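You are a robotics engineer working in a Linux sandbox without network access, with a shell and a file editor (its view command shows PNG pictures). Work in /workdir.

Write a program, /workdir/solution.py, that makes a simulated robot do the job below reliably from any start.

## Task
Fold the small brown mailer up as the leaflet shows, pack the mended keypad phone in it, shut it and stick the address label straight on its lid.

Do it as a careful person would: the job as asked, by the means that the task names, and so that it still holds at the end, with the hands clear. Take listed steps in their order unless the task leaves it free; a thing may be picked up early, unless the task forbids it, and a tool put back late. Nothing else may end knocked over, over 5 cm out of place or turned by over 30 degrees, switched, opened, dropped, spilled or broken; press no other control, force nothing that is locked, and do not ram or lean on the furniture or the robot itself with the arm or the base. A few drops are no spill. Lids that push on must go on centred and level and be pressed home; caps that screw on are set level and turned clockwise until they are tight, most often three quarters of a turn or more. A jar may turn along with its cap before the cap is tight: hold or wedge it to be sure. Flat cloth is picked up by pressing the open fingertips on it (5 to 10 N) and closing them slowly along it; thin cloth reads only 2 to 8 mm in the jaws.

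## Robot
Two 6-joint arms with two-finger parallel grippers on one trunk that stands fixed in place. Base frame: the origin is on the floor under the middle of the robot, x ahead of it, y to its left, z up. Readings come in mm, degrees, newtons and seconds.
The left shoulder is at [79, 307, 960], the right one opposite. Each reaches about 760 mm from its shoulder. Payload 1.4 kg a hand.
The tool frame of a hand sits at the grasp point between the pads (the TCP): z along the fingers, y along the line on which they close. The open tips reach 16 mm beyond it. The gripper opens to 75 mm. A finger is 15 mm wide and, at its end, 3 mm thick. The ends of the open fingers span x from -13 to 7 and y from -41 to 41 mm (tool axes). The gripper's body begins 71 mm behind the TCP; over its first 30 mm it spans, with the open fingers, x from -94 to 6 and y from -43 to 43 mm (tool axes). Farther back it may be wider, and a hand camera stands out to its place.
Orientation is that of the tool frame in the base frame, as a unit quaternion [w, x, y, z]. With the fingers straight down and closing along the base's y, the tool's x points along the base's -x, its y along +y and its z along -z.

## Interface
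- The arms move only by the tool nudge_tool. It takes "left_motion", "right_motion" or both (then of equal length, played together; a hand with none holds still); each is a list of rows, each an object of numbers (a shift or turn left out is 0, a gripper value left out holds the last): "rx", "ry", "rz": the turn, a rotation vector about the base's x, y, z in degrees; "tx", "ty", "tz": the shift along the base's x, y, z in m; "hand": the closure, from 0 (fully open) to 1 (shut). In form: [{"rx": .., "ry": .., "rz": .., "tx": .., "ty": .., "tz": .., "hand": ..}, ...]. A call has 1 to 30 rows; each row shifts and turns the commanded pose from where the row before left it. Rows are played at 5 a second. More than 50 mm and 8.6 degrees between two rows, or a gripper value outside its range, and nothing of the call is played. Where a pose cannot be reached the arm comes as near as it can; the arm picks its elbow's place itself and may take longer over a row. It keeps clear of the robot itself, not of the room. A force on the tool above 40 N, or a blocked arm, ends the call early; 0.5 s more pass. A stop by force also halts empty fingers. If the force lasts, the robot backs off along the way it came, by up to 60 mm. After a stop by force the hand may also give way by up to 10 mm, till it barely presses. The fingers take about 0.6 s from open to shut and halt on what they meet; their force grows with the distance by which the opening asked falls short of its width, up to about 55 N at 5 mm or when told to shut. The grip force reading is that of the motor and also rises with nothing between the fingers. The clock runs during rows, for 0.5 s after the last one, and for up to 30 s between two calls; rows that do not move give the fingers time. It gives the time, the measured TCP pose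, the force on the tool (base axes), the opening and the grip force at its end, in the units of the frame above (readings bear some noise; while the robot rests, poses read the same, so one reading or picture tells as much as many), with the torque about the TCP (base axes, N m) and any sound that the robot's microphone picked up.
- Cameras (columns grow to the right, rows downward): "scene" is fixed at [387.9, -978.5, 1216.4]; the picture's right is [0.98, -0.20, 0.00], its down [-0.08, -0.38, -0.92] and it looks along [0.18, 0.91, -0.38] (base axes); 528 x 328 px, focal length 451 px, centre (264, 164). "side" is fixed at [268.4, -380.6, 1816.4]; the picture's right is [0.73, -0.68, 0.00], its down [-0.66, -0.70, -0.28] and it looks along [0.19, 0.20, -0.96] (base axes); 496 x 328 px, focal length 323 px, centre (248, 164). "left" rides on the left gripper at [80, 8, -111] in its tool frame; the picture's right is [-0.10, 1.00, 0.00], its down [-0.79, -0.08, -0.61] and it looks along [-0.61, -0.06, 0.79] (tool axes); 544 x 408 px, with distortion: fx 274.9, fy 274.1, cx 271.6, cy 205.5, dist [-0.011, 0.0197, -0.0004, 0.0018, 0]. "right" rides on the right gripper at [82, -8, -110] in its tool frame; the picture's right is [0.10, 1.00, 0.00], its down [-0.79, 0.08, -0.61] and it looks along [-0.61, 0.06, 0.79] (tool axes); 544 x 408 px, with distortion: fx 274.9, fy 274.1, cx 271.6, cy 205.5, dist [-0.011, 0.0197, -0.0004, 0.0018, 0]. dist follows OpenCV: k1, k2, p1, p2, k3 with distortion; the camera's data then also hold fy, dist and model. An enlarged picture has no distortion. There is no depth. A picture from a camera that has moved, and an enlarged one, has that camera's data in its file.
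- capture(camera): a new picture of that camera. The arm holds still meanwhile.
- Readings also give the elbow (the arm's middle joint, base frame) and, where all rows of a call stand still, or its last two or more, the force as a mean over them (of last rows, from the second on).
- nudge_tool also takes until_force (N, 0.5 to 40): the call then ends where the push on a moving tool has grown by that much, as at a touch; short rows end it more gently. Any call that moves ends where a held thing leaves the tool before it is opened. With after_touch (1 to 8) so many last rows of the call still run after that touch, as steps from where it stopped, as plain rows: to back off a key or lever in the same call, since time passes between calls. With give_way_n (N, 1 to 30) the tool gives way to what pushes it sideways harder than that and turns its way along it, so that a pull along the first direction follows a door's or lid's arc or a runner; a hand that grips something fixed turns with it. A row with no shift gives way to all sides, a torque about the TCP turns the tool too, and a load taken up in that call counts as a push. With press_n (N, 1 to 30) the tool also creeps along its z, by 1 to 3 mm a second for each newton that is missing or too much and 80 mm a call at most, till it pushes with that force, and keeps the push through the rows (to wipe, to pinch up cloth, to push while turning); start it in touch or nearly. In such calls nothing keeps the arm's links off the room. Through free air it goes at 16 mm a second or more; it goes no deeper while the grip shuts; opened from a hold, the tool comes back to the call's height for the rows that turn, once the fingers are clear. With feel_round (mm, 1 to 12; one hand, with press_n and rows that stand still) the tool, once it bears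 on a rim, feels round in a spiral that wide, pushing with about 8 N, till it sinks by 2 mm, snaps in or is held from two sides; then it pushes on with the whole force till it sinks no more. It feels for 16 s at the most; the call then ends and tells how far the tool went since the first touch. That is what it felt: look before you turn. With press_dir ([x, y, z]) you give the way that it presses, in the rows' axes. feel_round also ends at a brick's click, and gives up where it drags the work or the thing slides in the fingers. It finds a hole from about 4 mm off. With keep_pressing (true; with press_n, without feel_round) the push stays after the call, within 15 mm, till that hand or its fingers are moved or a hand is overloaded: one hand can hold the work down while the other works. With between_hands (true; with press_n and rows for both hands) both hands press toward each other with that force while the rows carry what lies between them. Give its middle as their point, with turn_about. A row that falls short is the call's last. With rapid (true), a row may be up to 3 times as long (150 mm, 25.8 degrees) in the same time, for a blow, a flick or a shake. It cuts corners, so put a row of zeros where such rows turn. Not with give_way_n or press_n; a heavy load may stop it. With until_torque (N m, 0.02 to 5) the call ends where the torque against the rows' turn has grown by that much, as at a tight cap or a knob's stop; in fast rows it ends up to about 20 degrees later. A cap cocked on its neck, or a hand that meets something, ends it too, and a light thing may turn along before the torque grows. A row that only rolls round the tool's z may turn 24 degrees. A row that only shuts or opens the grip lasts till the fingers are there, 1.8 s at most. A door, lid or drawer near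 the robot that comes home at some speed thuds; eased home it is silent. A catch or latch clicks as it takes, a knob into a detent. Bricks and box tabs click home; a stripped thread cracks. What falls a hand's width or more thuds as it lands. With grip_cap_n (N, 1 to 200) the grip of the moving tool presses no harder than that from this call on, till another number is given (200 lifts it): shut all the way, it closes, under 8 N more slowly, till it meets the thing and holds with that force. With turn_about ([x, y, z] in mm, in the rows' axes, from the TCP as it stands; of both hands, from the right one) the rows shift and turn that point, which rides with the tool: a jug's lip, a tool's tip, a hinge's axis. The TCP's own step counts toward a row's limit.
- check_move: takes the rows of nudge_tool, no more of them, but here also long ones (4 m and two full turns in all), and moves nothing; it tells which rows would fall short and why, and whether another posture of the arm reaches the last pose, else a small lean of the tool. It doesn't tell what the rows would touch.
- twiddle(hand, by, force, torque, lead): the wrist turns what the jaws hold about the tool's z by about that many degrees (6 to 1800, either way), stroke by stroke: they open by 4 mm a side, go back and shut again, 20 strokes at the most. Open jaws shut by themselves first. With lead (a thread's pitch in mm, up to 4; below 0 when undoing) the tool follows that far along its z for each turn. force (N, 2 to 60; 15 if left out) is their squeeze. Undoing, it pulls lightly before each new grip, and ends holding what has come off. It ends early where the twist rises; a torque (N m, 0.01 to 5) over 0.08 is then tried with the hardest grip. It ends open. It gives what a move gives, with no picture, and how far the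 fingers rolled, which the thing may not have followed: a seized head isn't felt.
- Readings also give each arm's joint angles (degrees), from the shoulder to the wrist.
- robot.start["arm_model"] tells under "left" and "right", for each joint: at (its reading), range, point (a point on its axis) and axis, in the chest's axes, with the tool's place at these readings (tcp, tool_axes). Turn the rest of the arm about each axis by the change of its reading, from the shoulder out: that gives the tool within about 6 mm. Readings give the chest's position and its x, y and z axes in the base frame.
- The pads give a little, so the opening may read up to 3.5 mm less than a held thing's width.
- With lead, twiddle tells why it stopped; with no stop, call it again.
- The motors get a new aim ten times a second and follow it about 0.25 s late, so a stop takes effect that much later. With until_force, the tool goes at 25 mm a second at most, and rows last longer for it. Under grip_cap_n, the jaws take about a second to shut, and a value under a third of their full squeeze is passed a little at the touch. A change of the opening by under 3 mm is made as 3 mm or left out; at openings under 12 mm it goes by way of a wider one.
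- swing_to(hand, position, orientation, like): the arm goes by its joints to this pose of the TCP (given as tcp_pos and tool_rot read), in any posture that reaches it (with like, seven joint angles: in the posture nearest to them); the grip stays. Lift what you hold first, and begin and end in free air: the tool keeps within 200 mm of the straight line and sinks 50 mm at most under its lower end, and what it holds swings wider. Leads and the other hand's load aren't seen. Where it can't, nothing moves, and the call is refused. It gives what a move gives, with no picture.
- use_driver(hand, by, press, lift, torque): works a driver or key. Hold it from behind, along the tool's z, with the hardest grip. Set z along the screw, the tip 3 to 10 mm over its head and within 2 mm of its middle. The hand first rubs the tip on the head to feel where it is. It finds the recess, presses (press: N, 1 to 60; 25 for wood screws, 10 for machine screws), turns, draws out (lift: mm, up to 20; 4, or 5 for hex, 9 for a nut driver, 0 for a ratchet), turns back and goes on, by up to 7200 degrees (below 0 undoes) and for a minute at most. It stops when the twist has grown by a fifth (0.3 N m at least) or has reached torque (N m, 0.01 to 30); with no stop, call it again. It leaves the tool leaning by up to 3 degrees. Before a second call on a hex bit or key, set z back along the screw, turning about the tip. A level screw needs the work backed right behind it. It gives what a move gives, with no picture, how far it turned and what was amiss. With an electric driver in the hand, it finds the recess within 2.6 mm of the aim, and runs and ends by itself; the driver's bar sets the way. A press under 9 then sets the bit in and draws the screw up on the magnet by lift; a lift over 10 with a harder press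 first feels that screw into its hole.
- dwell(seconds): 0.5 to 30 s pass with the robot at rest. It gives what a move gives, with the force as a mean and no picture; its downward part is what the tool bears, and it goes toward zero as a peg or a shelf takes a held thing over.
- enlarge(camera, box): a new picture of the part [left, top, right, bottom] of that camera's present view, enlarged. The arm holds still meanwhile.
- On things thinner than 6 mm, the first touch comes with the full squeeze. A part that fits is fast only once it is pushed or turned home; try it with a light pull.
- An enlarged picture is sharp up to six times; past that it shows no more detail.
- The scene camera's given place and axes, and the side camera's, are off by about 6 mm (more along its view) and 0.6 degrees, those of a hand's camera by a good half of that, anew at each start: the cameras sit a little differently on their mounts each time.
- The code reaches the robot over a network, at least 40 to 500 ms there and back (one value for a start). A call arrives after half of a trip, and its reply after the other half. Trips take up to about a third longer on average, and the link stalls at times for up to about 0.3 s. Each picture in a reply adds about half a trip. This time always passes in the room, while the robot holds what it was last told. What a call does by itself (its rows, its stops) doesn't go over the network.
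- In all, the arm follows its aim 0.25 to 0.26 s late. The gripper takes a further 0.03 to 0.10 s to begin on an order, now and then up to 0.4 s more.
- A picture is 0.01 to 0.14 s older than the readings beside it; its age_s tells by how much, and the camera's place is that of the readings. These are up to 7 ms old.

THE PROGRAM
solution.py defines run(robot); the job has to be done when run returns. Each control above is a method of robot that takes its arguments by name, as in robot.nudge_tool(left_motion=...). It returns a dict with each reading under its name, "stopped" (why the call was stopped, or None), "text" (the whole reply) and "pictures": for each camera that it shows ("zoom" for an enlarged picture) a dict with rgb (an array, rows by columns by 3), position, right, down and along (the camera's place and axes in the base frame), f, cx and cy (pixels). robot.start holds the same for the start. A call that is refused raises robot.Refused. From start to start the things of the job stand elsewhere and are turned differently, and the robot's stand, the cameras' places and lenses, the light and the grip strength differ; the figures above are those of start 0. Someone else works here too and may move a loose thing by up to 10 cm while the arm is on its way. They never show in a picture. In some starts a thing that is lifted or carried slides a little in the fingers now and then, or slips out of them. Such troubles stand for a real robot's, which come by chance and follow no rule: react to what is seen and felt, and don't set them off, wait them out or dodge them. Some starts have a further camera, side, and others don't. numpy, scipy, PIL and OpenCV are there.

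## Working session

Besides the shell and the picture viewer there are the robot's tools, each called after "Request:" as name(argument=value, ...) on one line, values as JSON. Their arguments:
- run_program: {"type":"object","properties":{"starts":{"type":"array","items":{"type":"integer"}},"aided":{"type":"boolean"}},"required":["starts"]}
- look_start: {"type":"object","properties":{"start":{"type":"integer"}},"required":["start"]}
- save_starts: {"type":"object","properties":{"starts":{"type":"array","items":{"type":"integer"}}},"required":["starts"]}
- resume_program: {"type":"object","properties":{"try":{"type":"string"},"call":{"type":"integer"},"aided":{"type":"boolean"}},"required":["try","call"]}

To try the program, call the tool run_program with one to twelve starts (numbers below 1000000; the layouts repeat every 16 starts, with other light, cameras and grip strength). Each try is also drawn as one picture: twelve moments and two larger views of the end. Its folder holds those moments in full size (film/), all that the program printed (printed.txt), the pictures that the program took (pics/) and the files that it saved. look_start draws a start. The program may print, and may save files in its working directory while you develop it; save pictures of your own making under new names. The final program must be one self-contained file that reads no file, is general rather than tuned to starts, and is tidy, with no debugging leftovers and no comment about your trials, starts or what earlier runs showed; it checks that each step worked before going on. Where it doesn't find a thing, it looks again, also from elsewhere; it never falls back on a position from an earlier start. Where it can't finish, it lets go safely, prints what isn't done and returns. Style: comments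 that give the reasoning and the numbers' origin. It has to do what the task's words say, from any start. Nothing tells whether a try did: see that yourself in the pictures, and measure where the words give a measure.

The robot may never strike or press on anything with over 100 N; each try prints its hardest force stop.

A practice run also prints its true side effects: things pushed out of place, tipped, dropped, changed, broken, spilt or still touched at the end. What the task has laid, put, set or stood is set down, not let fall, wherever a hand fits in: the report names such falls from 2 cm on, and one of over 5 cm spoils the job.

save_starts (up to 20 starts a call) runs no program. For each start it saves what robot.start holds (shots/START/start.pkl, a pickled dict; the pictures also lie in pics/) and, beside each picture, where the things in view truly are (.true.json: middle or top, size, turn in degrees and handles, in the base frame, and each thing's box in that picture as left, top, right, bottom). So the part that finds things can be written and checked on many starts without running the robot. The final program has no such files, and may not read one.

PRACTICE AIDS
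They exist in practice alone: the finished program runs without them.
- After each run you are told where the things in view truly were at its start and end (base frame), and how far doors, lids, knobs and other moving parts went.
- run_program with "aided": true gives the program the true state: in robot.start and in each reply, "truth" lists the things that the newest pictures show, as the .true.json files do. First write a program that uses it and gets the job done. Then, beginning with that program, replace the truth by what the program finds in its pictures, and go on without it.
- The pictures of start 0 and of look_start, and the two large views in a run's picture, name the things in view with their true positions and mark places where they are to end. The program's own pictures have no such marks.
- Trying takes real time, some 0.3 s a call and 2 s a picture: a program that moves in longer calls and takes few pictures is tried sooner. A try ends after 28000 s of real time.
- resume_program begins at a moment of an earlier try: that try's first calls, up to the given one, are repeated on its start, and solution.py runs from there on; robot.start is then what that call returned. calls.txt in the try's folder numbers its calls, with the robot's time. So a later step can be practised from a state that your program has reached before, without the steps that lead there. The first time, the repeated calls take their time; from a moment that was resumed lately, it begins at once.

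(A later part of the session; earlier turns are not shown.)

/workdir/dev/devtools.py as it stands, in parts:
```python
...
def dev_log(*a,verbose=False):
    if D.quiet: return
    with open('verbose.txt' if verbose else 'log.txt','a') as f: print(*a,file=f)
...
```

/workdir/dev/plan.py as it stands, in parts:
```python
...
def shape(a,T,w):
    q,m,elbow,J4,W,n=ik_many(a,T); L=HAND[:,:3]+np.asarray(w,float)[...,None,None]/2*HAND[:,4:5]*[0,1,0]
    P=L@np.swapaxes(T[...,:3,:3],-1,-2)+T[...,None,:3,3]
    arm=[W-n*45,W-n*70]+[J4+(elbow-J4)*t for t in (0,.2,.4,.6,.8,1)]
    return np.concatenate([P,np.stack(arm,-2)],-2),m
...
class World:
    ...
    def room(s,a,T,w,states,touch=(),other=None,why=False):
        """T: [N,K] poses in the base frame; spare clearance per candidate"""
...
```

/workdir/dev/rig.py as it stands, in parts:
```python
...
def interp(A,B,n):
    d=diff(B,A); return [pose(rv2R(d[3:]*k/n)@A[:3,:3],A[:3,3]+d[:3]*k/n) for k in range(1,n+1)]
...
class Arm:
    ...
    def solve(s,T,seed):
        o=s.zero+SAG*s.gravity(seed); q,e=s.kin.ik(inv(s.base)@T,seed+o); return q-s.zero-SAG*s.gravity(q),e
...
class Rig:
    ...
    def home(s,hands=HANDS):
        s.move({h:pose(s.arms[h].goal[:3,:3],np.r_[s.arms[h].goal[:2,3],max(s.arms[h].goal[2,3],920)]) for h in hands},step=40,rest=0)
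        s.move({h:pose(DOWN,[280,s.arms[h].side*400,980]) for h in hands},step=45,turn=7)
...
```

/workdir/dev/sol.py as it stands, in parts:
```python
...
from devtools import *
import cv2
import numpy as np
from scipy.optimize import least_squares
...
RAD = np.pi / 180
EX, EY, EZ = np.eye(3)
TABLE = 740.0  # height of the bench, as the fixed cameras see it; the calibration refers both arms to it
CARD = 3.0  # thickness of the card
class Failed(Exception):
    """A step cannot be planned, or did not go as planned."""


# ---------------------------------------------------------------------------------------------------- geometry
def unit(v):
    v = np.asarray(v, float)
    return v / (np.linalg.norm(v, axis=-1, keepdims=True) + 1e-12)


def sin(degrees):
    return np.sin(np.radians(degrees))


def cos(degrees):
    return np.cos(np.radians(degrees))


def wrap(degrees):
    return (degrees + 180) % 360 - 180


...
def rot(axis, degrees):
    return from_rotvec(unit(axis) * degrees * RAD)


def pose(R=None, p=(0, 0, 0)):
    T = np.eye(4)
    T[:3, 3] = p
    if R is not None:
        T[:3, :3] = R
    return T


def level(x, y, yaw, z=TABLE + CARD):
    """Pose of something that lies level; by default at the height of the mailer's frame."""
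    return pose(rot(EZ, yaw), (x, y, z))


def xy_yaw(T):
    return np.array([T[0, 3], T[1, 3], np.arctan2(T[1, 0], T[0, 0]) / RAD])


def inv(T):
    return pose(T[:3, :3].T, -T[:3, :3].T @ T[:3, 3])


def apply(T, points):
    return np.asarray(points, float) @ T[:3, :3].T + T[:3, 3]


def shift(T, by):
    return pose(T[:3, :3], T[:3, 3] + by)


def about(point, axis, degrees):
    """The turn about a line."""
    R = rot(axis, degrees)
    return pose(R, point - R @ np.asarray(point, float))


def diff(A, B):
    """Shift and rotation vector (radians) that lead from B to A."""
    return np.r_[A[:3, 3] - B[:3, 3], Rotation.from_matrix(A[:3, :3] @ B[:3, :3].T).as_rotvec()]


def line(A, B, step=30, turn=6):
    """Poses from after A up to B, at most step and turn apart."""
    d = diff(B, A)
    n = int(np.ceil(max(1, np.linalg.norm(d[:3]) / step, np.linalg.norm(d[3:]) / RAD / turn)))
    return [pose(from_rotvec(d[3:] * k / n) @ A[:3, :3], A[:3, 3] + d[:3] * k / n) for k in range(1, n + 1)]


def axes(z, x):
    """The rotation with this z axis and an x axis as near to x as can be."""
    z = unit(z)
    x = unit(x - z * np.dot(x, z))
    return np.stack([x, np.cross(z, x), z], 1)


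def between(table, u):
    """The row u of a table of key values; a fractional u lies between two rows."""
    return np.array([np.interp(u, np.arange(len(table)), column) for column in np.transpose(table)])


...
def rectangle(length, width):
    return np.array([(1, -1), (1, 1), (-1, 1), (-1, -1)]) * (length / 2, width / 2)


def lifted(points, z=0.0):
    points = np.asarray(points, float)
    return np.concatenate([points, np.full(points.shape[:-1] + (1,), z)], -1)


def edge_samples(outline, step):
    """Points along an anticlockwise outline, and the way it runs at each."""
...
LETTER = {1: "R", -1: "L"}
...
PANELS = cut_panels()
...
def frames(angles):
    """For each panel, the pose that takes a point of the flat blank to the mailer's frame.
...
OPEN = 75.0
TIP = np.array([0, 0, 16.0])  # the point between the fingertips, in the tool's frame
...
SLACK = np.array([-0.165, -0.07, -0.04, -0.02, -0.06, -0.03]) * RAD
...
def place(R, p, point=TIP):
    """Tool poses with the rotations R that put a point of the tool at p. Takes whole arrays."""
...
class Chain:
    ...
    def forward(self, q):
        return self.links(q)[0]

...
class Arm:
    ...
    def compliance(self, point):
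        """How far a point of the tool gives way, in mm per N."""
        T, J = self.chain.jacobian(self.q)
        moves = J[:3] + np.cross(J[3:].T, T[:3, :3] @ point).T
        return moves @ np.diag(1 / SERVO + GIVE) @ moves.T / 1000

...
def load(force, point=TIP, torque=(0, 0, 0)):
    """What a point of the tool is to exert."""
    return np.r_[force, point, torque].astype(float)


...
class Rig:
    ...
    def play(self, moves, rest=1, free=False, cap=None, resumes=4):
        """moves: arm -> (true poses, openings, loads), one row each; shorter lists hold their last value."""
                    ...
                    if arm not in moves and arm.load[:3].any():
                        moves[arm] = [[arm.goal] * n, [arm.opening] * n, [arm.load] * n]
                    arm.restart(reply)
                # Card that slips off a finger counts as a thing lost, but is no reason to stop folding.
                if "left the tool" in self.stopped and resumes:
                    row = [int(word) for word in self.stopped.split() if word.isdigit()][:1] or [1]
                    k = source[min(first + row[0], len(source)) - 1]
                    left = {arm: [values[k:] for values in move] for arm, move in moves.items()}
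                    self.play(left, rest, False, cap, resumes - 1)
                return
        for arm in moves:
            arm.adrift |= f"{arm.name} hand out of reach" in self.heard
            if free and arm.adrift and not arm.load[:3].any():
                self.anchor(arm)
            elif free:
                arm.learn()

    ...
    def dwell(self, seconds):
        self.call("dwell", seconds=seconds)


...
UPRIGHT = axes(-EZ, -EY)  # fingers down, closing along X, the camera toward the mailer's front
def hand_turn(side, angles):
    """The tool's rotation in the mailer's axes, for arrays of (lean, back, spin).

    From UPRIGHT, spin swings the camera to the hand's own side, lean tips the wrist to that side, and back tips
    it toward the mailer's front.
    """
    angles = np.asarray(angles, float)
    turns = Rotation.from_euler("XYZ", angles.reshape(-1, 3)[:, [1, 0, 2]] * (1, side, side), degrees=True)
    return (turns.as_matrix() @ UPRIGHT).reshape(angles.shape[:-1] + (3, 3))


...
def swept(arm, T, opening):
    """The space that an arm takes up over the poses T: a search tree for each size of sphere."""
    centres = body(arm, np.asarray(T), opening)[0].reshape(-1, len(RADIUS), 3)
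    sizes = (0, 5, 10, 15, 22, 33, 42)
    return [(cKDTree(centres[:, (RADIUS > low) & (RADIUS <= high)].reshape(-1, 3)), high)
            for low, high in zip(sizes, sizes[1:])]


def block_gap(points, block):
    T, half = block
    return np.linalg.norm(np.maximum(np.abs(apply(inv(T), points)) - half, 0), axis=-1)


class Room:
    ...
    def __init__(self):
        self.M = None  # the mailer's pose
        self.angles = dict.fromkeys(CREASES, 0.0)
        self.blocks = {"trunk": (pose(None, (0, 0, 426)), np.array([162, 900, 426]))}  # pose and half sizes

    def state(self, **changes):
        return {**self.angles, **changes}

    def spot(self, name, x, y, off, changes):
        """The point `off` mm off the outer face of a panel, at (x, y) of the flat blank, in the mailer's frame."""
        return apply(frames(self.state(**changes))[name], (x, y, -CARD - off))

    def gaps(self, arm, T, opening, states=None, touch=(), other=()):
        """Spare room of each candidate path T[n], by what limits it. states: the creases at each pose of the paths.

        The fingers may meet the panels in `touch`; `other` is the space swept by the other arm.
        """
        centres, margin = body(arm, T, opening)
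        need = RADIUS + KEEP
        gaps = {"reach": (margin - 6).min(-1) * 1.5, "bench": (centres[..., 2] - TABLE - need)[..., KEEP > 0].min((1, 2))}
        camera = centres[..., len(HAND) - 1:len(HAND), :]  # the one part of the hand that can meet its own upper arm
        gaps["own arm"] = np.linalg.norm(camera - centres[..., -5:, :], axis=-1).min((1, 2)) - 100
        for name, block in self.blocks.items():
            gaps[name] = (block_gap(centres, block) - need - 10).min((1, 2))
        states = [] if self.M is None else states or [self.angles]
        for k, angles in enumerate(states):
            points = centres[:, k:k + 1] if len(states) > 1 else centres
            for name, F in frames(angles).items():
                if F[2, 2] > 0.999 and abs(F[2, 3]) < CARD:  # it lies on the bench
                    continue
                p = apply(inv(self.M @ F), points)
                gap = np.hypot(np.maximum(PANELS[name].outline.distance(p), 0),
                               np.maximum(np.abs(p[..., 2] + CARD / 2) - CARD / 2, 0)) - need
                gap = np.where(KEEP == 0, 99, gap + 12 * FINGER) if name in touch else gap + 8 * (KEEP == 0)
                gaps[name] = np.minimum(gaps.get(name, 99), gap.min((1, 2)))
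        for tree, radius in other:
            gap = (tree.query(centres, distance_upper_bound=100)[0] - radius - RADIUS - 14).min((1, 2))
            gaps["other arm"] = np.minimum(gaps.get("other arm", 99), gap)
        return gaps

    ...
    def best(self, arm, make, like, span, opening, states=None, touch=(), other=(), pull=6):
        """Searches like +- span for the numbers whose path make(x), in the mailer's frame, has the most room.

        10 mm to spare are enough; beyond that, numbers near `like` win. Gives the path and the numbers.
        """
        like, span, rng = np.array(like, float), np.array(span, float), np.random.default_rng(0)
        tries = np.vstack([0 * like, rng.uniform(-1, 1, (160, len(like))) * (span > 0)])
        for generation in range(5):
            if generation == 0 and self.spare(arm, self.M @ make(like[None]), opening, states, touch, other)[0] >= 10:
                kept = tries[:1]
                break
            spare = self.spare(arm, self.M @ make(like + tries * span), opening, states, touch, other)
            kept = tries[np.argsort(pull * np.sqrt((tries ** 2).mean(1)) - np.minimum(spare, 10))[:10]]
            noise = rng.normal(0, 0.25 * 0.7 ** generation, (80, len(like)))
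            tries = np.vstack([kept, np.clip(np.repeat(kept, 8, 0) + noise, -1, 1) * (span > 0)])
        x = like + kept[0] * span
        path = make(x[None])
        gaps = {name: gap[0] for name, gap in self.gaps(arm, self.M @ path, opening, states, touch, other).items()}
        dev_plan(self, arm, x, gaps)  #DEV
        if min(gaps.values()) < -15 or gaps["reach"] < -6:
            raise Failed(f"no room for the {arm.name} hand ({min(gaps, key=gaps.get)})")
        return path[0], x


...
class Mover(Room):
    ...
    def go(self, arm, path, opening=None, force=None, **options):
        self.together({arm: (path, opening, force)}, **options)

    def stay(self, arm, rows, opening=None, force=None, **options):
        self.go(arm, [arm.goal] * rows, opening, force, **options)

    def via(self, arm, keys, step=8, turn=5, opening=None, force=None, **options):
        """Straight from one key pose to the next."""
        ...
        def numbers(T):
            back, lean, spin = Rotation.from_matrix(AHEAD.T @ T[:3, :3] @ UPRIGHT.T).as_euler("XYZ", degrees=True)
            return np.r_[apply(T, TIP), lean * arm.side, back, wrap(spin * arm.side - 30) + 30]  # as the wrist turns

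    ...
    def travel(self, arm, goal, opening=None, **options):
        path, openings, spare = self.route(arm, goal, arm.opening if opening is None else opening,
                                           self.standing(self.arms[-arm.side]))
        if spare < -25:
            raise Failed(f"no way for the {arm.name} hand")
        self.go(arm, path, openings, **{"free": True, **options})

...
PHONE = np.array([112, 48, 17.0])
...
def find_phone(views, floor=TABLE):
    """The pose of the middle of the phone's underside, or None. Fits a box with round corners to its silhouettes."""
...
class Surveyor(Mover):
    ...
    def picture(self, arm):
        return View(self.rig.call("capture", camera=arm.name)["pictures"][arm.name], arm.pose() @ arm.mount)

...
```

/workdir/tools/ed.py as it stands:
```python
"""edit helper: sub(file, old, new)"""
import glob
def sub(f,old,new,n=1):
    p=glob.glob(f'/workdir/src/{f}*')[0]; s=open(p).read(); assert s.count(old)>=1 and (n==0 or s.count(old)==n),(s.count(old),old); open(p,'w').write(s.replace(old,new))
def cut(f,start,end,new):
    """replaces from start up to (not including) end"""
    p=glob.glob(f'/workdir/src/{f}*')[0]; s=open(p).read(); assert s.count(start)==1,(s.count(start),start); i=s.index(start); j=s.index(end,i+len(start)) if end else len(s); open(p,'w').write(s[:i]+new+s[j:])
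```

```bash
cd /workdir && python3 - <<'E'
import sys; sys.path.insert(0,'tools')
from ed import *
sub('10','''import cv2
''','''from collections import Counter, namedtuple

import cv2
''')
sub('10','''def shift(T, by):
    return pose(T[:3, :3], T[:3, 3] + by)
''','''def shift(T, by):
    T = np.array(T)
    T[..., :3, 3] += by
    return T
''')
sub('10','''def pose(R=None''','''def turned(order, *degrees):
    """Turns about the named axes, each riding on those before it. Takes whole arrays of angles."""
    angles = np.stack(np.broadcast_arrays(*degrees), -1)
    turns = Rotation.from_euler(order, angles.reshape(-1, len(order)), degrees=True)
    return turns.as_matrix().reshape(angles.shape[:-1] + (3, 3))


def vector(*parts):
    return np.stack(np.broadcast_arrays(*parts), -1).astype(float)


def pose(R=None''')
sub('10','''    """A step cannot be planned, or did not go as planned."""
''','''    """A step cannot be planned, or did not go as planned."""


class Stopped(Failed):
    """The robot has ended a move early."""
''')
sub('30','''                    self.play(left, rest, False, cap, resumes - 1)
                return
''','''                    return self.play(left, rest, False, cap, resumes - 1)
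                raise Stopped(self.stopped)
''')
sub('40','''    angles = np.asarray(angles, float)
    turns = Rotation.from_euler("XYZ", angles.reshape(-1, 3)[:, [1, 0, 2]] * (1, side, side), degrees=True)
    return (turns.as_matrix() @ UPRIGHT).reshape(angles.shape[:-1] + (3, 3))
''','''    lean, back, spin = np.moveaxis(np.asarray(angles, float), -1, 0)
    return turned("XYZ", back, side * lean, side * spin) @ UPRIGHT


def hand_tilt(side, tilt, azimuth, spin=0):
    """The rotation that tips the wrist toward an azimuth (0: the front, 90: its own side), both fingertips level."""
    return turned("ZXZ", side * azimuth, tilt, side * spin) @ UPRIGHT
''')
sub('40','''points = centres[:, k:k + 1] if len(states) > 1 else centres''','''points = centres[:, k:k + 1] if len(states) == centres.shape[1] else centres''')
sub('40','''        self.blocks = {"trunk"''','''        self.cramp = 0.0  # the mm of room that the plans made so far lack
        self.blocks = {"trunk"''')
sub('40','''        if min(gaps.values()) < -15''','''        self.cramp += max(0, -min(gaps.values()))
        if min(gaps.values()) < -15''')
E
cat > src/75_pushing.py <<'E'


# ---------------------------------------------------------------------------------------------------- pushing card
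# How a hand meets the card, in the mailer's frame: the tool's pose, the way it pushes, the creases that have
# changed, the opening, and the point of the tool that touches.
Touch = namedtuple("Touch", "pose push creases opening point", defaults=(0.0, TIP))


class Plan:
    """A hand's way through one fold.

    key(u, x) gives the Touch at the stage u. The numbers x set the hand's posture and are chosen for room. The ways
    in and out are rows of stage, stand-off against the push and a further shift; `wide` is the opening on them.
    """

    def __init__(self, room, arm, key, entry, stages, leave, like, span, touch, other=(), wide=None, before=None):
        self.arm, self.key, self.wide = arm, key, wide
        self.entry, self.leave = (self.dense(rows) for rows in (entry, leave))
        rows = self.entry + [(u,) for u in stages] + self.leave
        touches = [self.on_way(row, np.array(like, float)) for row in rows]
        openings, self.states = [t.opening for t in touches], [room.state(**t.creases) for t in touches]
        if before:
            self.states[:len(self.entry)] = [room.state(**before)] * len(self.entry)
        path, self.x = room.best(arm, lambda x: np.stack([self.on_way(row, x).pose for row in rows], 1), like, span,
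                                 openings, self.states, touch, other)
        self.space = swept(arm, room.M @ path, openings)

    @staticmethod
    def dense(rows):
        rows = [np.pad(np.array(row, float), (0, 5 - len(row))) for row in rows]
        return [r for a, b in zip(rows, rows[1:]) for r in np.linspace(a, b, int(np.abs(b - a).max() / 25) + 2)[:-1]] + rows[-1:]

    def on_way(self, row, x=None):
        touch = self.key(row[0], self.x if x is None else x)
        if len(row) == 1:
            return touch
        return touch._replace(pose=shift(touch.pose, row[2:] - touch.push * row[1]), opening=self.wide or touch.opening)

    def at(self, u):
        return self.key(u, self.x)


class Pusher(Surveyor):
    """Contact moves. The arms are too soft to go where they are told against card, so the load is fed forward."""

    def work(self, arm, path, opening=None, force=(0, 0, 0), point=TIP, **options):
        """A move with poses and forces in the mailer's frame."""
        forces, points = np.broadcast_arrays(np.atleast_2d(force), np.atleast_2d(point))
        loads = [load(self.M[:3, :3] @ f, p) for f, p in zip(forces, points)]
        self.go(arm, list(self.M @ np.asarray(path)), opening, loads, **options)

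    def through(self, arm, touches, step=12, **options):
        self.via(arm, [self.M @ t.pose for t in touches], step, opening=[t.opening for t in touches], **options)

    def exact(self, arm, point=TIP, tolerance=2):
        """Makes up for the joints that friction has stopped short."""
        for _ in range(2):
            if np.linalg.norm(apply(arm.goal, point) - apply(arm.pose(), point)) > tolerance:
                short = arm.goal_q - SLACK * arm.heading - arm.q
                arm.offset += 0.9 * short * (short * arm.heading > 0)
                self.stay(arm, 1, rest=0)

    def approach(self, plan, cap=20):
        first = plan.on_way(plan.entry[0])
        self.travel(plan.arm, self.M @ first.pose, first.opening, cap=cap, rest=0)

    def enter(self, plan, **options):
        self.through(plan.arm, [plan.on_way(row) for row in plan.entry[1:]], **{"free": True, **options})

    def leave(self, plan, *stages):
        """Lets the card spring back through these stages, and draws the hand out."""
        self.through(plan.arm, [plan.at(u) for u in stages] + [plan.on_way(row) for row in plan.leave], rest=0)

    def plan_hold(self, arm, like, span, other, states=None, opening=40):
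        """A place for the fingertips on the card that lies on the bench: X to the hand's side, Y, and its hand_tilt.

        Apart, the two fingertips also keep the mailer from turning.
        """
        def make(x):
            return place(hand_tilt(arm.side, *x[:, 2:].T), vector(x[:, 0] * arm.side, x[:, 1], 0))[:, None]

        return arm, self.best(arm, make, like, span, opening, states, other=other)[0][0], opening

    def hold(self, arm, T, opening, force=16, high=0, point=TIP):
        """Presses the mailer on the bench; 16 N bear the side load of any fold."""
        T = self.M @ T
        self.travel(arm, shift(T, EZ * (52 + high) - T[:3, 2] * 12), opening, cap=20, rest=0)
        self.via(arm, [shift(T, EZ * (10 + high))], step=15, rest=0, free=True)
        for share in (1, 0.8, 0.6):  # friction in the joints can pass for the 40 N that stop the robot
            path = line(arm.goal, shift(T, EZ), 5)
            ramp = np.clip(np.arange(len(path) + 3) + 2 - len(path), 0, 4) / 4
            try:
                return self.go(arm, path + path[-1:] * 3, force=[load(-EZ * force * share * f, point) for f in ramp], rest=0)
            except Stopped:
                continue
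        raise Failed(f"the {arm.name} hand cannot hold the mailer down")

    def unhold(self, arm):
        self.via(arm, [shift(arm.goal, EZ * 10), shift(arm.goal, EZ * 50 - arm.goal[:3, 2] * 15)], step=15, rest=0)

    def follow(self, plan, first, last, stride, slope, force=0.5, most=18, tolerance=2.5, push=None):
        """Folds from stage to stage, and sets the push by how far the finger lags. slope: N per degree to expect."""
        arm, stages = plan.arm, np.linspace(first - stride, last + stride, 80)
        track = np.array([apply(t.pose, t.point) for t in map(plan.at, stages)])
        u, reached, stalls = first, first, 0
        seen = []  #DEV
        while stalls < 5:
            before, was = u, force
            if u - reached < 0.7 * stride:
                u = min(last, u + stride)
                force = min(most, force + slope * (u - before))
            stalls, rows = 0 if u > before else stalls + 1, max(3, int((u - before) / 9) + 2)
            touches = [plan.at(v) for v in np.linspace(before, u, rows)[1:]]
            ways = np.array([t.push if push is None else push for t in touches])
            self.work(arm, [t.pose for t in touches], [t.opening for t in touches],
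                      ways * np.linspace(was, force, rows)[1:, None], [t.point for t in touches], rest=0)
            touch, way = touches[-1], ways[-1]
            tip = self.tip(arm, touch.point)
            reached, lag = stages[np.linalg.norm(track - tip, axis=1).argmin()], (apply(touch.pose, touch.point) - tip) @ way
            seen.append("%.3g>%.3g(%.1fN e%.0f p%.0f)" % (u, reached, force, lag, np.linalg.norm(apply(touch.pose, touch.point) - tip - lag * way)))  #DEV
            if u == last and lag < tolerance:
                break
            way = self.M[:3, :3] @ way
            stiffness = min(1 / (way @ arm.compliance(touch.point) @ way), 0.6)
            force = float(np.clip(force + np.clip(lag, -8, 8) * (stiffness + 0.08), 0, most))
        dev_log("  follow", *seen, verbose=True)  #DEV
        dev_peek(self, "followed")  #DEV
        return force

    def guide(self, plan, stages, force, most, tolerance, across):
        """Keeps a finger on its track in the upright plane that holds the axis `across`, whatever the card does."""
        arm, R, plane, force = plan.arm, self.M[:3, :3], across + EZ, np.array(force, float)
        seen = []  #DEV
        for before, u in zip(stages, stages[1:]):
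            for start in (before, u, u):
                touches = [plan.at(v) for v in ((start + u) / 2, u)]
                point = touches[-1].point
                self.work(arm, [t.pose for t in touches], [t.opening for t in touches], force, point, rest=0)
                error = (apply(touches[-1].pose, point) - self.tip(arm, point)) * plane
                seen.append("%.1f:F%.0f,%.0f e%.0f,%.0f w%.0f" % (u, force @ across, force[2], error @ across, error[2], arm.width - touches[-1].opening))  #DEV
                more = np.linalg.solve(R.T @ arm.compliance(point) @ R + 0.5 * np.eye(3), error)
                force = force + 0.55 * unit(more) * min(np.linalg.norm(more), 2.5)
                force = unit(force) * min(np.linalg.norm(force), most)
                if np.linalg.norm(error) < (1 if u == stages[-1] else 2) * tolerance:
                    break
        dev_log("  guide", " | ".join(seen), verbose=True)  #DEV
        dev_peek(self, "guided")  #DEV
        return force
E
cat > src/80_folding.py <<'E'


# ---------------------------------------------------------------------------------------------------- folding up
KEEPS = 0.58  # a crease that is bent and held for some seconds keeps this share of the angle


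class Folder(Pusher):
    """The leaflet's steps up to the open box.

    Each step is a generator: up to its `yield` it only plans, so it can be tried out for other places of the mailer.
    It leaves in self.angles what it expects the next look to find.
    """

    def pinch(self, name):
        """Turns up the edge of a flat panel, which no finger gets under.

        One finger stands on the card behind the crease. The other closes on the edge, and lifts it as the hand tilts.
        """
        if name == "front":
            arm, edge, inward, bent = self.arms[1], (35, -102, 0), EY, self.angles[name]
        else:
            arm = self.arms[-1 if name[0] == "L" else 1]
            edge, inward, bent = (194 * arm.side, 0, 0), -arm.side * EX, self.flap(arm.side)
        E = pose(np.stack([np.cross(inward, EZ), inward, EZ], 1), edge)  # y leads from the edge into the card
        flip, length, tilt = np.sign(E[:3, 0] @ (arm.side, -1, 0)), 48, 29

        def inner(opening):
            return TIP - EY * flip * opening / 2

        def hand(lean, tilt, y, z, opening):
            return E @ place(turned("XY", -tilt, lean) @ axes(-EZ, flip * EX), (0, y, z), inner(opening))

        y = length * (1 - cos(bent)) + OPEN - 4
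        lean, = self.best(arm, lambda x: np.stack([hand(x[:, 0], *key, OPEN) for key in (
            (-2.5, y, 0), (tilt, y - 12, 0), (tilt / 2, y - 12, 50))], 1), [0], [30], OPEN, touch=PANELS, pull=8)[1]
        yield
        self.travel(arm, self.M @ hand(lean, -2.5, y, 50, OPEN), OPEN, cap=200, rest=0)
        self.via(arm, [self.M @ hand(lean, -2.5, y, 8, OPEN)], step=12, free=True)
        self.work(arm, [hand(lean, -2.5, y, z, OPEN) for z in (4, 0)], None, -6 * EZ, inner(20))
        self.work(arm, [hand(lean, -2.5, y, 0, OPEN)] * 3, 0, -8 * EZ, inner(27), cap=6)
        dev_log("  closed", arm.width, apply(inv(E), self.tip(arm, inner(arm.width))), verbose=True)  #DEV
        if arm.width > 45:  # else the finger has missed the edge
            outer = apply(inv(E), self.tip(arm, inner(-arm.width)))[1]
            arc = np.arange(bent, 100)  # where the edge can go
            arc_y, arc_z = outer + length * (cos(bent) - cos(arc)), length * sin(arc) - CARD / 2
            path, openings = [], []
            for share in np.r_[0, np.linspace(0, 1, 8)]:
                # The edge stays where it is on the outer pad, while the inner finger slides 10 mm toward the crease.
                t, y = -2.5 + (tilt + 2.5) * share, outer + arm.width - 10 * share
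                k = np.abs((arc_y - y) * sin(t) + arc_z * cos(t) - length * sin(bent) - CARD / 2).argmin()
                openings.append((y - arc_y[k]) * cos(t) + arc_z[k] * sin(t) - 3)
                path.append(hand(lean, t, y, 0, openings[-1] + 3))
            self.work(arm, path, openings, [-22 * EZ] + [4 * inward - 22 * EZ] * 8, [inner(54)] + [inner(68)] * 8, cap=22)
            dev_log("  tilted", arm.width, openings[-1], verbose=True)  #DEV
            dev_peek(self, "pinched")  #DEV
            self.rig.dwell(2)
            self.angles[name] += 10
        else:
            tilt = -2.5
        y = apply(inv(E), self.tip(arm, inner(arm.width)))[1]
        self.work(arm, [hand(lean, tilt, y, 2, arm.width), hand(lean, tilt, y, 8, OPEN)], [arm.width, OPEN], rest=0)
        self.via(arm, [self.M @ hand(lean, tilt / 2, y, 50, OPEN)], step=20, rest=0)

    def flap(self, side):
        return sum(self.angles[LETTER[side] + name] for name in ("out", "top", "in"))

    def lift_front(self):
        """Slides a finger's pad under the pinched-up front wall like a ramp, and bends it up a first time."""
        arm, bent, top = self.arms[1], self.angles["front"], 85
        tilt = np.interp(bent, (15, 70), (36, 10))
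        overlap = min((self.spot("front", 22, -102, 0, {})[2] - 3) / cos(tilt), 12)

        def key(u, x):
            share, creases = np.clip((u - bent) / (100 - bent), 0, 1), {"front": u}
            slant, d, opening = tilt * (1 - share), np.interp(u, (30, 70), (overlap, 12)), np.interp(u, (40, 95), (OPEN, 36))
            p = (self.spot("front", 22, -102, 0, creases) - d * vector(0, -sin(slant), cos(slant)) if u < 90 - slant
                 else self.spot("front", 22, d - 102, 0, creases))
            point, turn = TIP + EY * opening / 2, hand_turn(1, x[..., :3] * (1 - share) + x[..., 3:] * share)
            return Touch(place(turn, p, point), vector(0, sin(u), cos(u)), creases, opening, point)

        gap = 0.6 * overlap + 8
        plan = Plan(self, arm, key, [(bent, 0, 0, -gap, 35), (bent, 0, 0, -gap, 0)], np.linspace(bent, top, 6),
                    [(40, 0, 0, -12), (40, 0, 0, -12, 40)], [20, tilt, 90, 40, 5, 90], [10, 0, 0, 10, 5, 0], ["front"])
        hold = self.plan_hold(self.arms[-1], [12, 20, 24, 80, 0], [25, 15, 18, 60, 0], plan.space, plan.states)
        yield
        self.approach(plan, cap=200)
        self.hold(*hold)
        self.enter(plan, step=8)
        self.via(arm, [self.M @ shift(plan.at(bent).pose, 2 * EY)], step=4)
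        self.follow(plan, bent, top, 14, 0.05)
        self.leave(plan, 70, 55)
        self.unhold(hold[0])
        self.angles["front"] = 41

    def sweeping(self, arm, name, x, y, first, last, off=3, way=1):
        """The key of a sweep: the shut fingertips push a panel round at (x, y), or back if `way` is -1.

        The hand turns from one hand_turn to another between the angles first and last.
        """
        def key(u, numbers):
            creases, share = {name: way * u}, np.clip((u - first) / (last - first), 0, 1)
            if name in ("front", "back") and u > 135:  # its ears then bear on the side flaps
                creases.update({letter + name[0] + "ear": 3 * (135 - u) for letter in "LR"})
            turn = hand_turn(arm.side, numbers[..., :3] * (1 - share) + numbers[..., 3:] * share)
            p = self.spot(name, x, y, off if way > 0 else -CARD - off, creases)
            return Touch(place(turn, p), way * frames(self.state(**creases))[name][:3, 2], creases)

        return key

    def plan_back(self, entry, stages, leave, before=None):
        """The left fingers reach in behind the lid from the side, just above the back wall."""
        arm = self.arms[-1]
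        return Plan(self, arm, self.sweeping(arm, "back", -68, 109, 36, 110), [(entry, 0, -85), (entry,)], stages, leave,
                    [62, -5, 0, 55, 0, 0], [14, 20, 25, 20, 25, 30], ["back", "lid", "Lbear", "Lwing"], before=before)

    def prop_back(self):
        """Breaks the back crease. Pressing the raised front wall down rocks the mailer, and lets a finger under it."""
        front, holder = self.angles["front"], self.arms[1]
        plan = self.plan_back(36, (36, 50, 70, 85), [(36,), (36, 0, -85)], {"tilt": front - 13, "front": front - 13, "back": -3})
        _, press, _ = self.plan_hold(holder, [25, -84, 15, 45, 0], [0, 0, 14, 45, 30], plan.space, [{}], 0)
        hold = self.plan_hold(holder, [-26, 16, 32, 68, 0], [20, 6, 15, 40, 0], plan.space, plan.states[4:8], 30)
        yield
        press = self.M @ press
        high = shift(press, EZ * (30 * np.tan(front * RAD) + 22))
        self.approach(plan)
        self.travel(holder, high, 0, cap=20, rest=0)
        self.via(holder, [shift(press, 2 * EZ)], step=6, force=-3 * EZ, rest=0)
        self.via(holder, [shift(press, EZ)], force=-12 * EZ)
        dev_peek(self, "rocked")  #DEV
        self.enter(plan, step=14, force=1.5 * EZ, free=False)
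        self.via(holder, [high], step=5)
        dev_peek(self, "propped")  #DEV
        self.angles.update(back=36, front=min(front, 32))
        self.hold(*hold, force=20, high=15)
        dev_peek(self, "held")  #DEV
        self.follow(plan, 36, 70, 17, 0, 3, tolerance=6)
        self.leave(plan, 55)
        self.unhold(holder)
        self.angles["back"] = 42

    def raise_back(self):
        """Folds the back wall far over, so that it springs back to upright. The lid sweeps the holder's place."""
        first, holder = min(self.angles["back"], 85) - 5, self.arms[1]
        plan = self.plan_back(first, np.r_[np.linspace(first, 120, 5), 135, 154], [(80, 13), (80, 37, -82, 0, 45)])
        hold = self.plan_hold(holder, [-38, -28, 38, 40, 45], [15, 4, 12, 30, 45], plan.space, plan.states[4:11], 0)
        yield
        self.approach(plan)
        self.hold(*hold, force=18)
        self.enter(plan, free=False)
        force = self.follow(plan, first, 130, 16, 0.035)
        steep = vector(0, -sin(15), -cos(15))  # so that the finger alone keeps the mailer from sliding
        force /= plan.at(130).push @ steep
        self.work(plan.arm, [plan.at(130).pose] * 3, None, steep * force, rest=0)
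        self.via(holder, [shift(holder.goal, EZ * up - holder.goal[:3, 2] * out) for up, out in ((6, 0), (10, 50), (10, 130))],
                 step=15, rest=0)
        self.follow(plan, 130, 154, 11, 0.12, force, push=steep)
        self.rig.dwell(8)
        self.leave(plan, 140, 120, 100, 85)
        self.angles["back"] = 83

    def sweep(self, plan, hold, first, last, stride, slope, most, back):
        self.approach(plan)
        self.hold(*hold)
        self.enter(plan)
        self.follow(plan, first, last, stride, slope, most=most, tolerance=3)
        self.rig.dwell(7)
        self.leave(plan, *back)
        self.unhold(hold[0])

    def raise_front(self):
        """Folds the front wall over until its ears meet the side flaps."""
        arm, bent, top = self.arms[1], min(self.angles["front"], 85), 141
        plan = Plan(self, arm, self.sweeping(arm, "front", 58, -92, bent, 110), [(bent, 2, 10, -32, 35), (bent, 2, 0, -24, -2), (bent, 2)],
                    np.linspace(bent, top, 8), [(80, 11), (80, 11, 20, -10, 45)], [40, 35, 0, 40, 0, 0],
                    [20, 20, 40, 20, 20, 40], ["front", "Rfear", "Lfear"])
        hold = self.plan_hold(self.arms[-1], [-20, 18, 25, 60, 0], [25, 8, 20, 60, 0], plan.space, plan.states)
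        yield
        self.sweep(plan, hold, bent, top, 15, 0.045, 8, (120, 100))
        self.angles["front"] = 82

    def fold_ear(self, side, wall):
        """Sweeps an ear round to nearly flat on its wall; it springs back to square."""
        arm, name, top = self.arms[side], LETTER[side] + wall[0] + "ear", 160
        bent = min(self.angles[name], 90)
        y, away, like, span = {
            "back": (69, (40 * side, 0, 30), [50, 10, 30, 40, 25, 55], [20, 25, 60, 25, 20, 60]),
            "front": (-69, (0, 0, 45), [20, 5, 20, 25, 0, 20], [20, 20, 60, 20, 20, 60])}[wall]
        plan = Plan(self, arm, self.sweeping(arm, name, 128 * side, y, bent, top, 5), [(bent, 11, *away), (bent, 11)],
                    np.linspace(bent, top, 8), [(90, 9), (90, 9, 15 * side, 0, 42)], like, span, [name])
        hold = self.plan_hold(self.arms[-side], [15, 0, 20, 80, 0], [25, 10, 20, 40, 0], plan.space)
        yield
        self.sweep(plan, hold, bent - 8, top, 42, 0.008, 5, (130, 105))
        self.angles[name] = 88

    def flatten_wing(self, side):
        """A wing of the lid that has got bent forward stands in the side flap's way."""
        arm, name = self.arms[side], LETTER[side] + "wing"
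        bent = self.angles[name]
        plan = Plan(self, arm, self.sweeping(arm, name, 113 * side, 168, 0, 1, 4, -1), [(-bent, 12, 0, 0, 50), (-bent, 12)],
                    np.linspace(-bent, 35, 5), [(-10, 10), (-10, 10, 0, 0, 50)], [15, 15, 30] * 2, [15, 15, 30] * 2, [name])
        hold = self.plan_hold(self.arms[-side], [20, -4, 25, 60, 0], [25, 10, 25, 60, 0], plan.space)
        yield
        self.sweep(plan, hold, -bent - 5, 35, 25, 0.02, 5, (10,))
        self.angles[name] = 0

    def plan_side_hold(self, side, other):
        return self.plan_hold(self.arms[-side], [20, -4, 25, 60, 0], [25, 10, 25, 60, 0], other, opening=30)

    def lift_side(self, side):
        """Scoops up a side flap's edge, clamps it and lifts it, which bends the outer wall's crease a first time."""
        arm, (outer, top, inner) = self.arms[side], (LETTER[side] + name for name in ("out", "top", "in"))
        bent = self.flap(side)
        d = min((self.spot(inner, 194.3 * side, -6, 0, {})[2] + 1) / cos(38), 14)
        # The outer and the inner wall's crease, the hand's lean, the opening, and how far the pad reaches past the edge.
        table = [(0, bent, 38, 60, d), (4, (bent + 46) / 2, 38, 55, d), (6, 46, 38, 45, d + 2), (6, 46, 38, 24, 24),
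                 (6, 46, 38, CARD, 24), (30, 40, 20, CARD, 24), (55, 32, 3, CARD, 24), (78, 22, -10, CARD, 24)]

        def key(u, x):
            a, b, lean, opening, overlap = between(table, u)
            creases, point = {outer: a, top: 0, inner: b}, TIP - (0, side * opening / 2, overlap)
            p = self.spot(inner, 194.3 * side, -6, 0, creases)
            hinge = self.spot(*((inner, 148 * side) if u < 3 else (outer, 93 * side)), -6, -CARD / 2, creases)
            return Touch(place(turned("YX", side * lean, x[..., 0]) @ UPRIGHT, p, point), unit(np.cross(p - hinge, side * EY)),
                         creases, opening * (opening > CARD), point)

        plan = Plan(self, arm, key, [(0, 0, 22 * side, 0, 35), (0, 0, 16 * side)], range(8), [(5.4, 0, 8 * side, 0, 44)],
                    [5], [20], [outer, top, inner])
        hold = self.plan_side_hold(side, plan.space)
        yield
        self.approach(plan, cap=200)
        self.hold(*hold)
        self.enter(plan, step=10)
        self.through(arm, [plan.at(0)], step=5)
        self.follow(plan, 0, 2, 1, 0.8, most=5, tolerance=3)
        self.through(arm, [plan.at(3)], step=8, force=self.M[:3, :3] @ plan.at(3).push * 1.5, rest=0)
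        self.through(arm, [plan.at(4)], step=3, rest=4, cap=30)
        dev_log("  clamp", arm.width, verbose=True)  #DEV
        self.follow(plan, 4, 7, 0.75, 0.3, 3, most=9, tolerance=3)
        self.rig.dwell(3)
        self.through(arm, [plan.at(6), plan.at(5.4)], step=8, rest=0)
        self.stay(arm, 2, 45, rest=0)
        self.via(arm, [shift(arm.goal, -45 * arm.goal[:3, 2])], step=14, rest=0)
        self.unhold(hold[0])
        self.angles.update({outer: 42, inner: 30})

    def plan_ear_press(self, arm, other):
        """The sloping sides of two open fingers on both ears of a side. Pressed down, these pull the walls upright."""
        ears, point = [LETTER[arm.side] + name for name in ("fear", "bear")], np.array([-26, 0, -8.4])

        def key(u, x):
            creases = {wall: self.angles[wall] + (92 - self.angles[wall]) * u for wall in ("front", "back")}
            p, q = (self.spot(ear, 127 * arm.side, y, -CARD / 2, creases) for ear, y in zip(ears, (-91.4, 91.4)))
            return Touch(place(hand_turn(arm.side, x), (p + q) / 2, point), -EZ, creases, min(q[1] - p[1] - 4, OPEN), point)

        return Plan(self, arm, key, [(0, 45), (0, 10)], (0, 0.5, 1), [], [42, 0, -90], [10, 5, 15], ears, other)

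    def roll_side(self, side):
        """Rolls wall top and inner wall over the ears with one finger, while the other backs the outer wall."""
        arm, holder = self.arms[side], self.arms[-side]
        names = [LETTER[side] + name for name in ("out", "top", "in", "fear", "bear")]
        a, b, c = (self.angles[name] for name in names[:3])
        # The three creases, the pushing finger's distance from the inner wall's crease and off its face, the hand's lean,
        # and where the other finger is along X (up to stage 4, the opening).
        table = np.array([
            (a, b, c, 18, 14, 42, 44), (a, b, c, 18, 2, 42, 44), (78, b + 8, c + 6, 15, 2, 44, 50),
            (95, max(b + 8, 16), max(c + 6, 42), 14, 1, 44, 52), (97, max(b + 8, 42), max(c + 6, 48), 15, 1, 42, 48),
            (90, 55, 55, 17, 1, 45, 98), (88, 66, 70, 17, 0, 46, 96.5), (89, 72, 85, 20, 0, 26, 95.5), (90, 70, 104, 24, 0, 0, 94.5)])

        def contact(row):
            return self.spot(names[2], side * (148 + row[3]), -4, row[4], dict(zip(names, row[:3])))

        table[5:, 6] = [(row[6] - side * contact(row)[0]) / cos(row[5]) for row in table[5:]]

        def key(u, x):
            row, early = between(table, u), np.interp(u, (1, 4), (1, 0))
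            turn = turned("YXZ", side * row[5], x[..., 0] * early + x[..., 2] * (1 - early), side * x[..., 1] * early)
            point = TIP + EY * side * row[6] / 2
            return Touch(place(turn @ UPRIGHT, contact(row), point), -EZ, dict(zip(names, row[:3])), row[6], point)

        plan = Plan(self, arm, key, [(0, 20, 15 * side), (0,)], range(1, 9), [], [5, 0, 10], [20, 20, 15], names)
        early, late = ([self.M @ plan.at(u).pose for u in stages] for stages in (range(7), range(6, 9)))
        hold = self.plan_side_hold(side, swept(arm, early, table[:7, 6]))
        # The first side has nothing to keep front and back wall square, and ears that stand high block its top.
        press = None if self.latched(-side) else self.plan_ear_press(holder, swept(arm, late, 30))
        yield
        self.approach(plan)
        self.hold(*hold)
        self.enter(plan, step=10)
        self.guide(plan, (0, 1, 1.5, 2, 3, 3.5, 4, 5, 5.5, 6), -0.5 * side * EX, 8, 5, EX)
        self.angles.update(plan.at(6).creases)
        self.unhold(holder)
        if press:
            self.approach(press)
            self.enter(press, step=10)
            touches = [press.at(u) for u in (0, 0.33, 0.66, 1, 1, 1)]
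            self.work(holder, [t.pose for t in touches], [t.opening for t in touches],
                      [-14 * share * EZ for share in (0, 0.15, 0.3, 0.5, 0.8, 1)], touches[0].point)
        else:
            self.travel(holder, self.parking(holder.side))
        dev_peek(self, "before")  #DEV
        touches = [plan.at(u) for u in np.linspace(6, 8, 9)[1:]]
        self.work(arm, [t.pose for t in touches], [max(t.opening, 14) for t in touches], -4 * EZ)
        dev_peek(self, "upright")  #DEV
        self.latch(arm)
        self.angles.update(zip(names, (90, 78, 101, 90, 90)), front=90, back=89)
        if press:
            self.unhold(holder)

    def latch(self, arm):
        """Squeezes the double wall, then rolls the hand inward, so that the wall top comes down and the tabs click."""
        (x, y, _), force, tilt = self.tip(arm), 3, 30
        T = place(rot(EX, tilt) @ UPRIGHT, (x, y, 20))  # tipped to the front, which keeps the hand off the lid
        for rows in (4, 1, 1, 1, 1):
            self.work(arm, [T] * rows, 0, -force * EZ, cap=7)
            high = self.tip(arm)[2] - 20
            if high < 4:
                break
            force += min(3, 0.3 * high)
        self.go(arm, [arm.pose()] * 4, 0, -8 * EZ, cap=50)
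        dev_log("  squeezed", arm.width, self.tip(arm), verbose=True)  #DEV
        dev_peek(self, "squeezed")  #DEV
        start, depth, axis = arm.pose(), (46.5 - self.tip(arm)[2]) / cos(tilt), self.M[:3, :3] @ EY * -arm.side
        pivot = apply(start, TIP - (0, arm.side * 4.5, depth))  # the top of the 9 mm thick wall, on the outer pad

        def rolled(angle):
            opening = 9 * cos(angle) + (depth + 9 * sin(angle)) * np.tan(angle * RAD)
            return place(rot(axis, angle) @ start[:3, :3], pivot, TIP - (0, arm.side * opening / 2, depth))

        torque, angle = 600, 0
        for aim in (4, 8, 12, 16, 20, 22, 24):
            self.go(arm, [rolled((angle + aim) / 2), rolled(aim)], 0, load(-16 * EZ, TIP, axis * torque), cap=35)
            angle = aim
            dev_log("  roll", aim, round(diff(arm.pose(), start)[3:] @ axis / RAD, 1), int(torque), arm.width, verbose=True)  #DEV
            if "click" in self.rig.heard:
                break
            torque = np.clip(torque + 150 * (aim - diff(arm.pose(), start)[3:] @ axis / RAD), 600, 2400)
        dev_peek(self, "rolled")  #DEV
        easing = (0.75, 0.5, 0.25, 0)
        self.go(arm, [rolled(angle * f) for f in easing], [20, 30, 40, 50],
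                [load(-12 * f * EZ, TIP, axis * torque * f / 2) for f in easing], rest=2)
        self.via(arm, [shift(arm.goal, 55 * EZ)], step=14, rest=0)

    def latched(self, side):
        outer, top, inner = (self.angles[LETTER[side] + name] for name in ("out", "top", "in"))
        return outer > 82 and top + inner > 165
E
cat > src/85_finishing.py <<'E'


# ---------------------------------------------------------------------------------------------------- pack, shut, label
LID_TOP = 46.0  # height of the shut lid in the mailer's frame
LABEL_PLACE = (18, 1)  # the label's middle on the lid, as the leaflet draws it


class Packer(Folder):
    """The steps from the open box on."""

    def carry_phone(self, target, most_roll=0):
        """Takes the phone by its long sides and sets it down; rolled a little, the hand keeps off the upright lid."""
        arm = self.arms[-1 if self.phone[1, 3] > -60 else 1]
        blocks, self.blocks = self.blocks, {name: b for name, b in self.blocks.items() if name != "phone"}

        def ends(x):  # x: the hand's lean along the phone, the roll at the end, and which way round it takes the phone
            grip = place(hand_turn(arm.side, vector(x[..., 0], 0, 90)), (0, 0, 3))
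            roll = place(turned("XZ", x[..., 1], 0), vector(0, 0, PHONE[1] / 2 * sin(np.abs(x[..., 1]))), np.zeros(3))
            way_round = place(turned("XZ", 0, 180 * (x[..., 2] > 0)), (0, 0, 0), np.zeros(3))
            return self.phone @ way_round @ grip, target @ roll @ grip

        def make(x):
            return inv(self.M) @ np.stack([shift(T, EZ * up) for T in ends(x) for up in (70, 35, 0)], 1)

        try:
            take, put = ends(self.best(arm, make, [5, most_roll / 2, 0], [25, most_roll / 2, 1], [OPEN] * 3 + [62] * 3)[1])
        finally:
            self.blocks = blocks
        yield
        del self.blocks["phone"]
        self.travel(arm, shift(take, 70 * EZ), OPEN, cap=200, rest=2)
        seen = find_phone([self.picture(arm)])
        if seen is not None and np.linalg.norm(seen[:2, 3] - self.phone[:2, 3]) > 10:
            raise Failed("the phone has been moved")
        self.via(arm, [take], step=12, free=True)
        self.stay(arm, 6, 0, cap=20)
        dev_log("  phone width", arm.width, "" if seen is None else xy_yaw(seen) - xy_yaw(self.phone), verbose=True)  #DEV
        self.check_phone(arm)
        self.via(arm, [shift(take, 70 * EZ)], step=20)
        self.check_phone(arm)
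        self.travel(arm, shift(put, 70 * EZ), free=False)
        self.check_phone(arm)
        self.via(arm, [shift(put, 8 * EZ)], step=14)
        self.via(arm, [put], step=3)
        dev_peek(self, "set down")  #DEV
        self.stay(arm, 3, 64)
        self.via(arm, [shift(put, 70 * EZ)], step=20, rest=0)

    @staticmethod
    def check_phone(arm):
        if abs(arm.width - PHONE[1]) > 7:
            raise Failed("the phone is not in the hand")

    def pack(self):
        return self.carry_phone(self.M @ pose(None, (0, -8, 0)), 12)

    def plan_rail(self, arm, other):
        """A place for both fingertips on the top of a side wall, as the phone now covers the base."""
        point, walls = np.array([-3, 0, 15.0]), [LETTER[arm.side] + name for name in ("out", "top", "in", "fear", "bear")]

        def make(x):
            return place(hand_turn(arm.side, vector(x[:, 0], 0, -90)), vector(90 * arm.side, x[:, 1], 48.5), point)[:, None]

        return arm, self.best(arm, make, [38, -12], [8, 8], 56, touch=walls + ["front"], other=other)[0][0], 56, 12, 0, point

    def twist(self, name, side, last, grip, like, span, also=lambda u: {}):
        """Clamps a flap of the lid and turns the wrist about its crease, so that the lid itself bears no load.

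        grip(x) is the point to clamp; x[0] slants the fingers in the flap's plane.
        """
        arm, bent = self.arms[side], self.angles[name]
        rest = KEEPS * last

        def key(u, x):
            creases = {name: u, **also(u)}
            turn = turned("ZX", -side * x[..., 0], 0) @ axes(-EY, side * EX)
            T = frames(self.state(**creases))[name] @ place(turn, vector(*grip(x), -CARD / 2))
            return Touch(T, T[..., :3, 2], creases)

        plan = Plan(self, arm, key, [(bent, 55), (bent, 0)], np.linspace(bent, last, 7), [(rest, 0), (rest, 55)], like, span,
                    [name], wide=38)
        hold = self.plan_rail(self.arms[-side], plan.space)
        yield
        self.approach(plan)
        self.hold(*hold)
        self.enter(plan)
        self.stay(arm, 7, 0)
        dev_log("  clamp", arm.width, verbose=True)  #DEV
        self.through(arm, [plan.at(u) for u in np.linspace(bent, last, int((last - bent) / 7) + 2)[1:]], step=8, turn=8)
        dev_peek(self, "twisted")  #DEV
        self.rig.dwell(5)
        self.through(arm, [plan.at(u) for u in np.linspace(last, rest, 9)[1:]], step=8, turn=8, rest=0)
        self.stay(arm, 2, plan.wide, rest=0)
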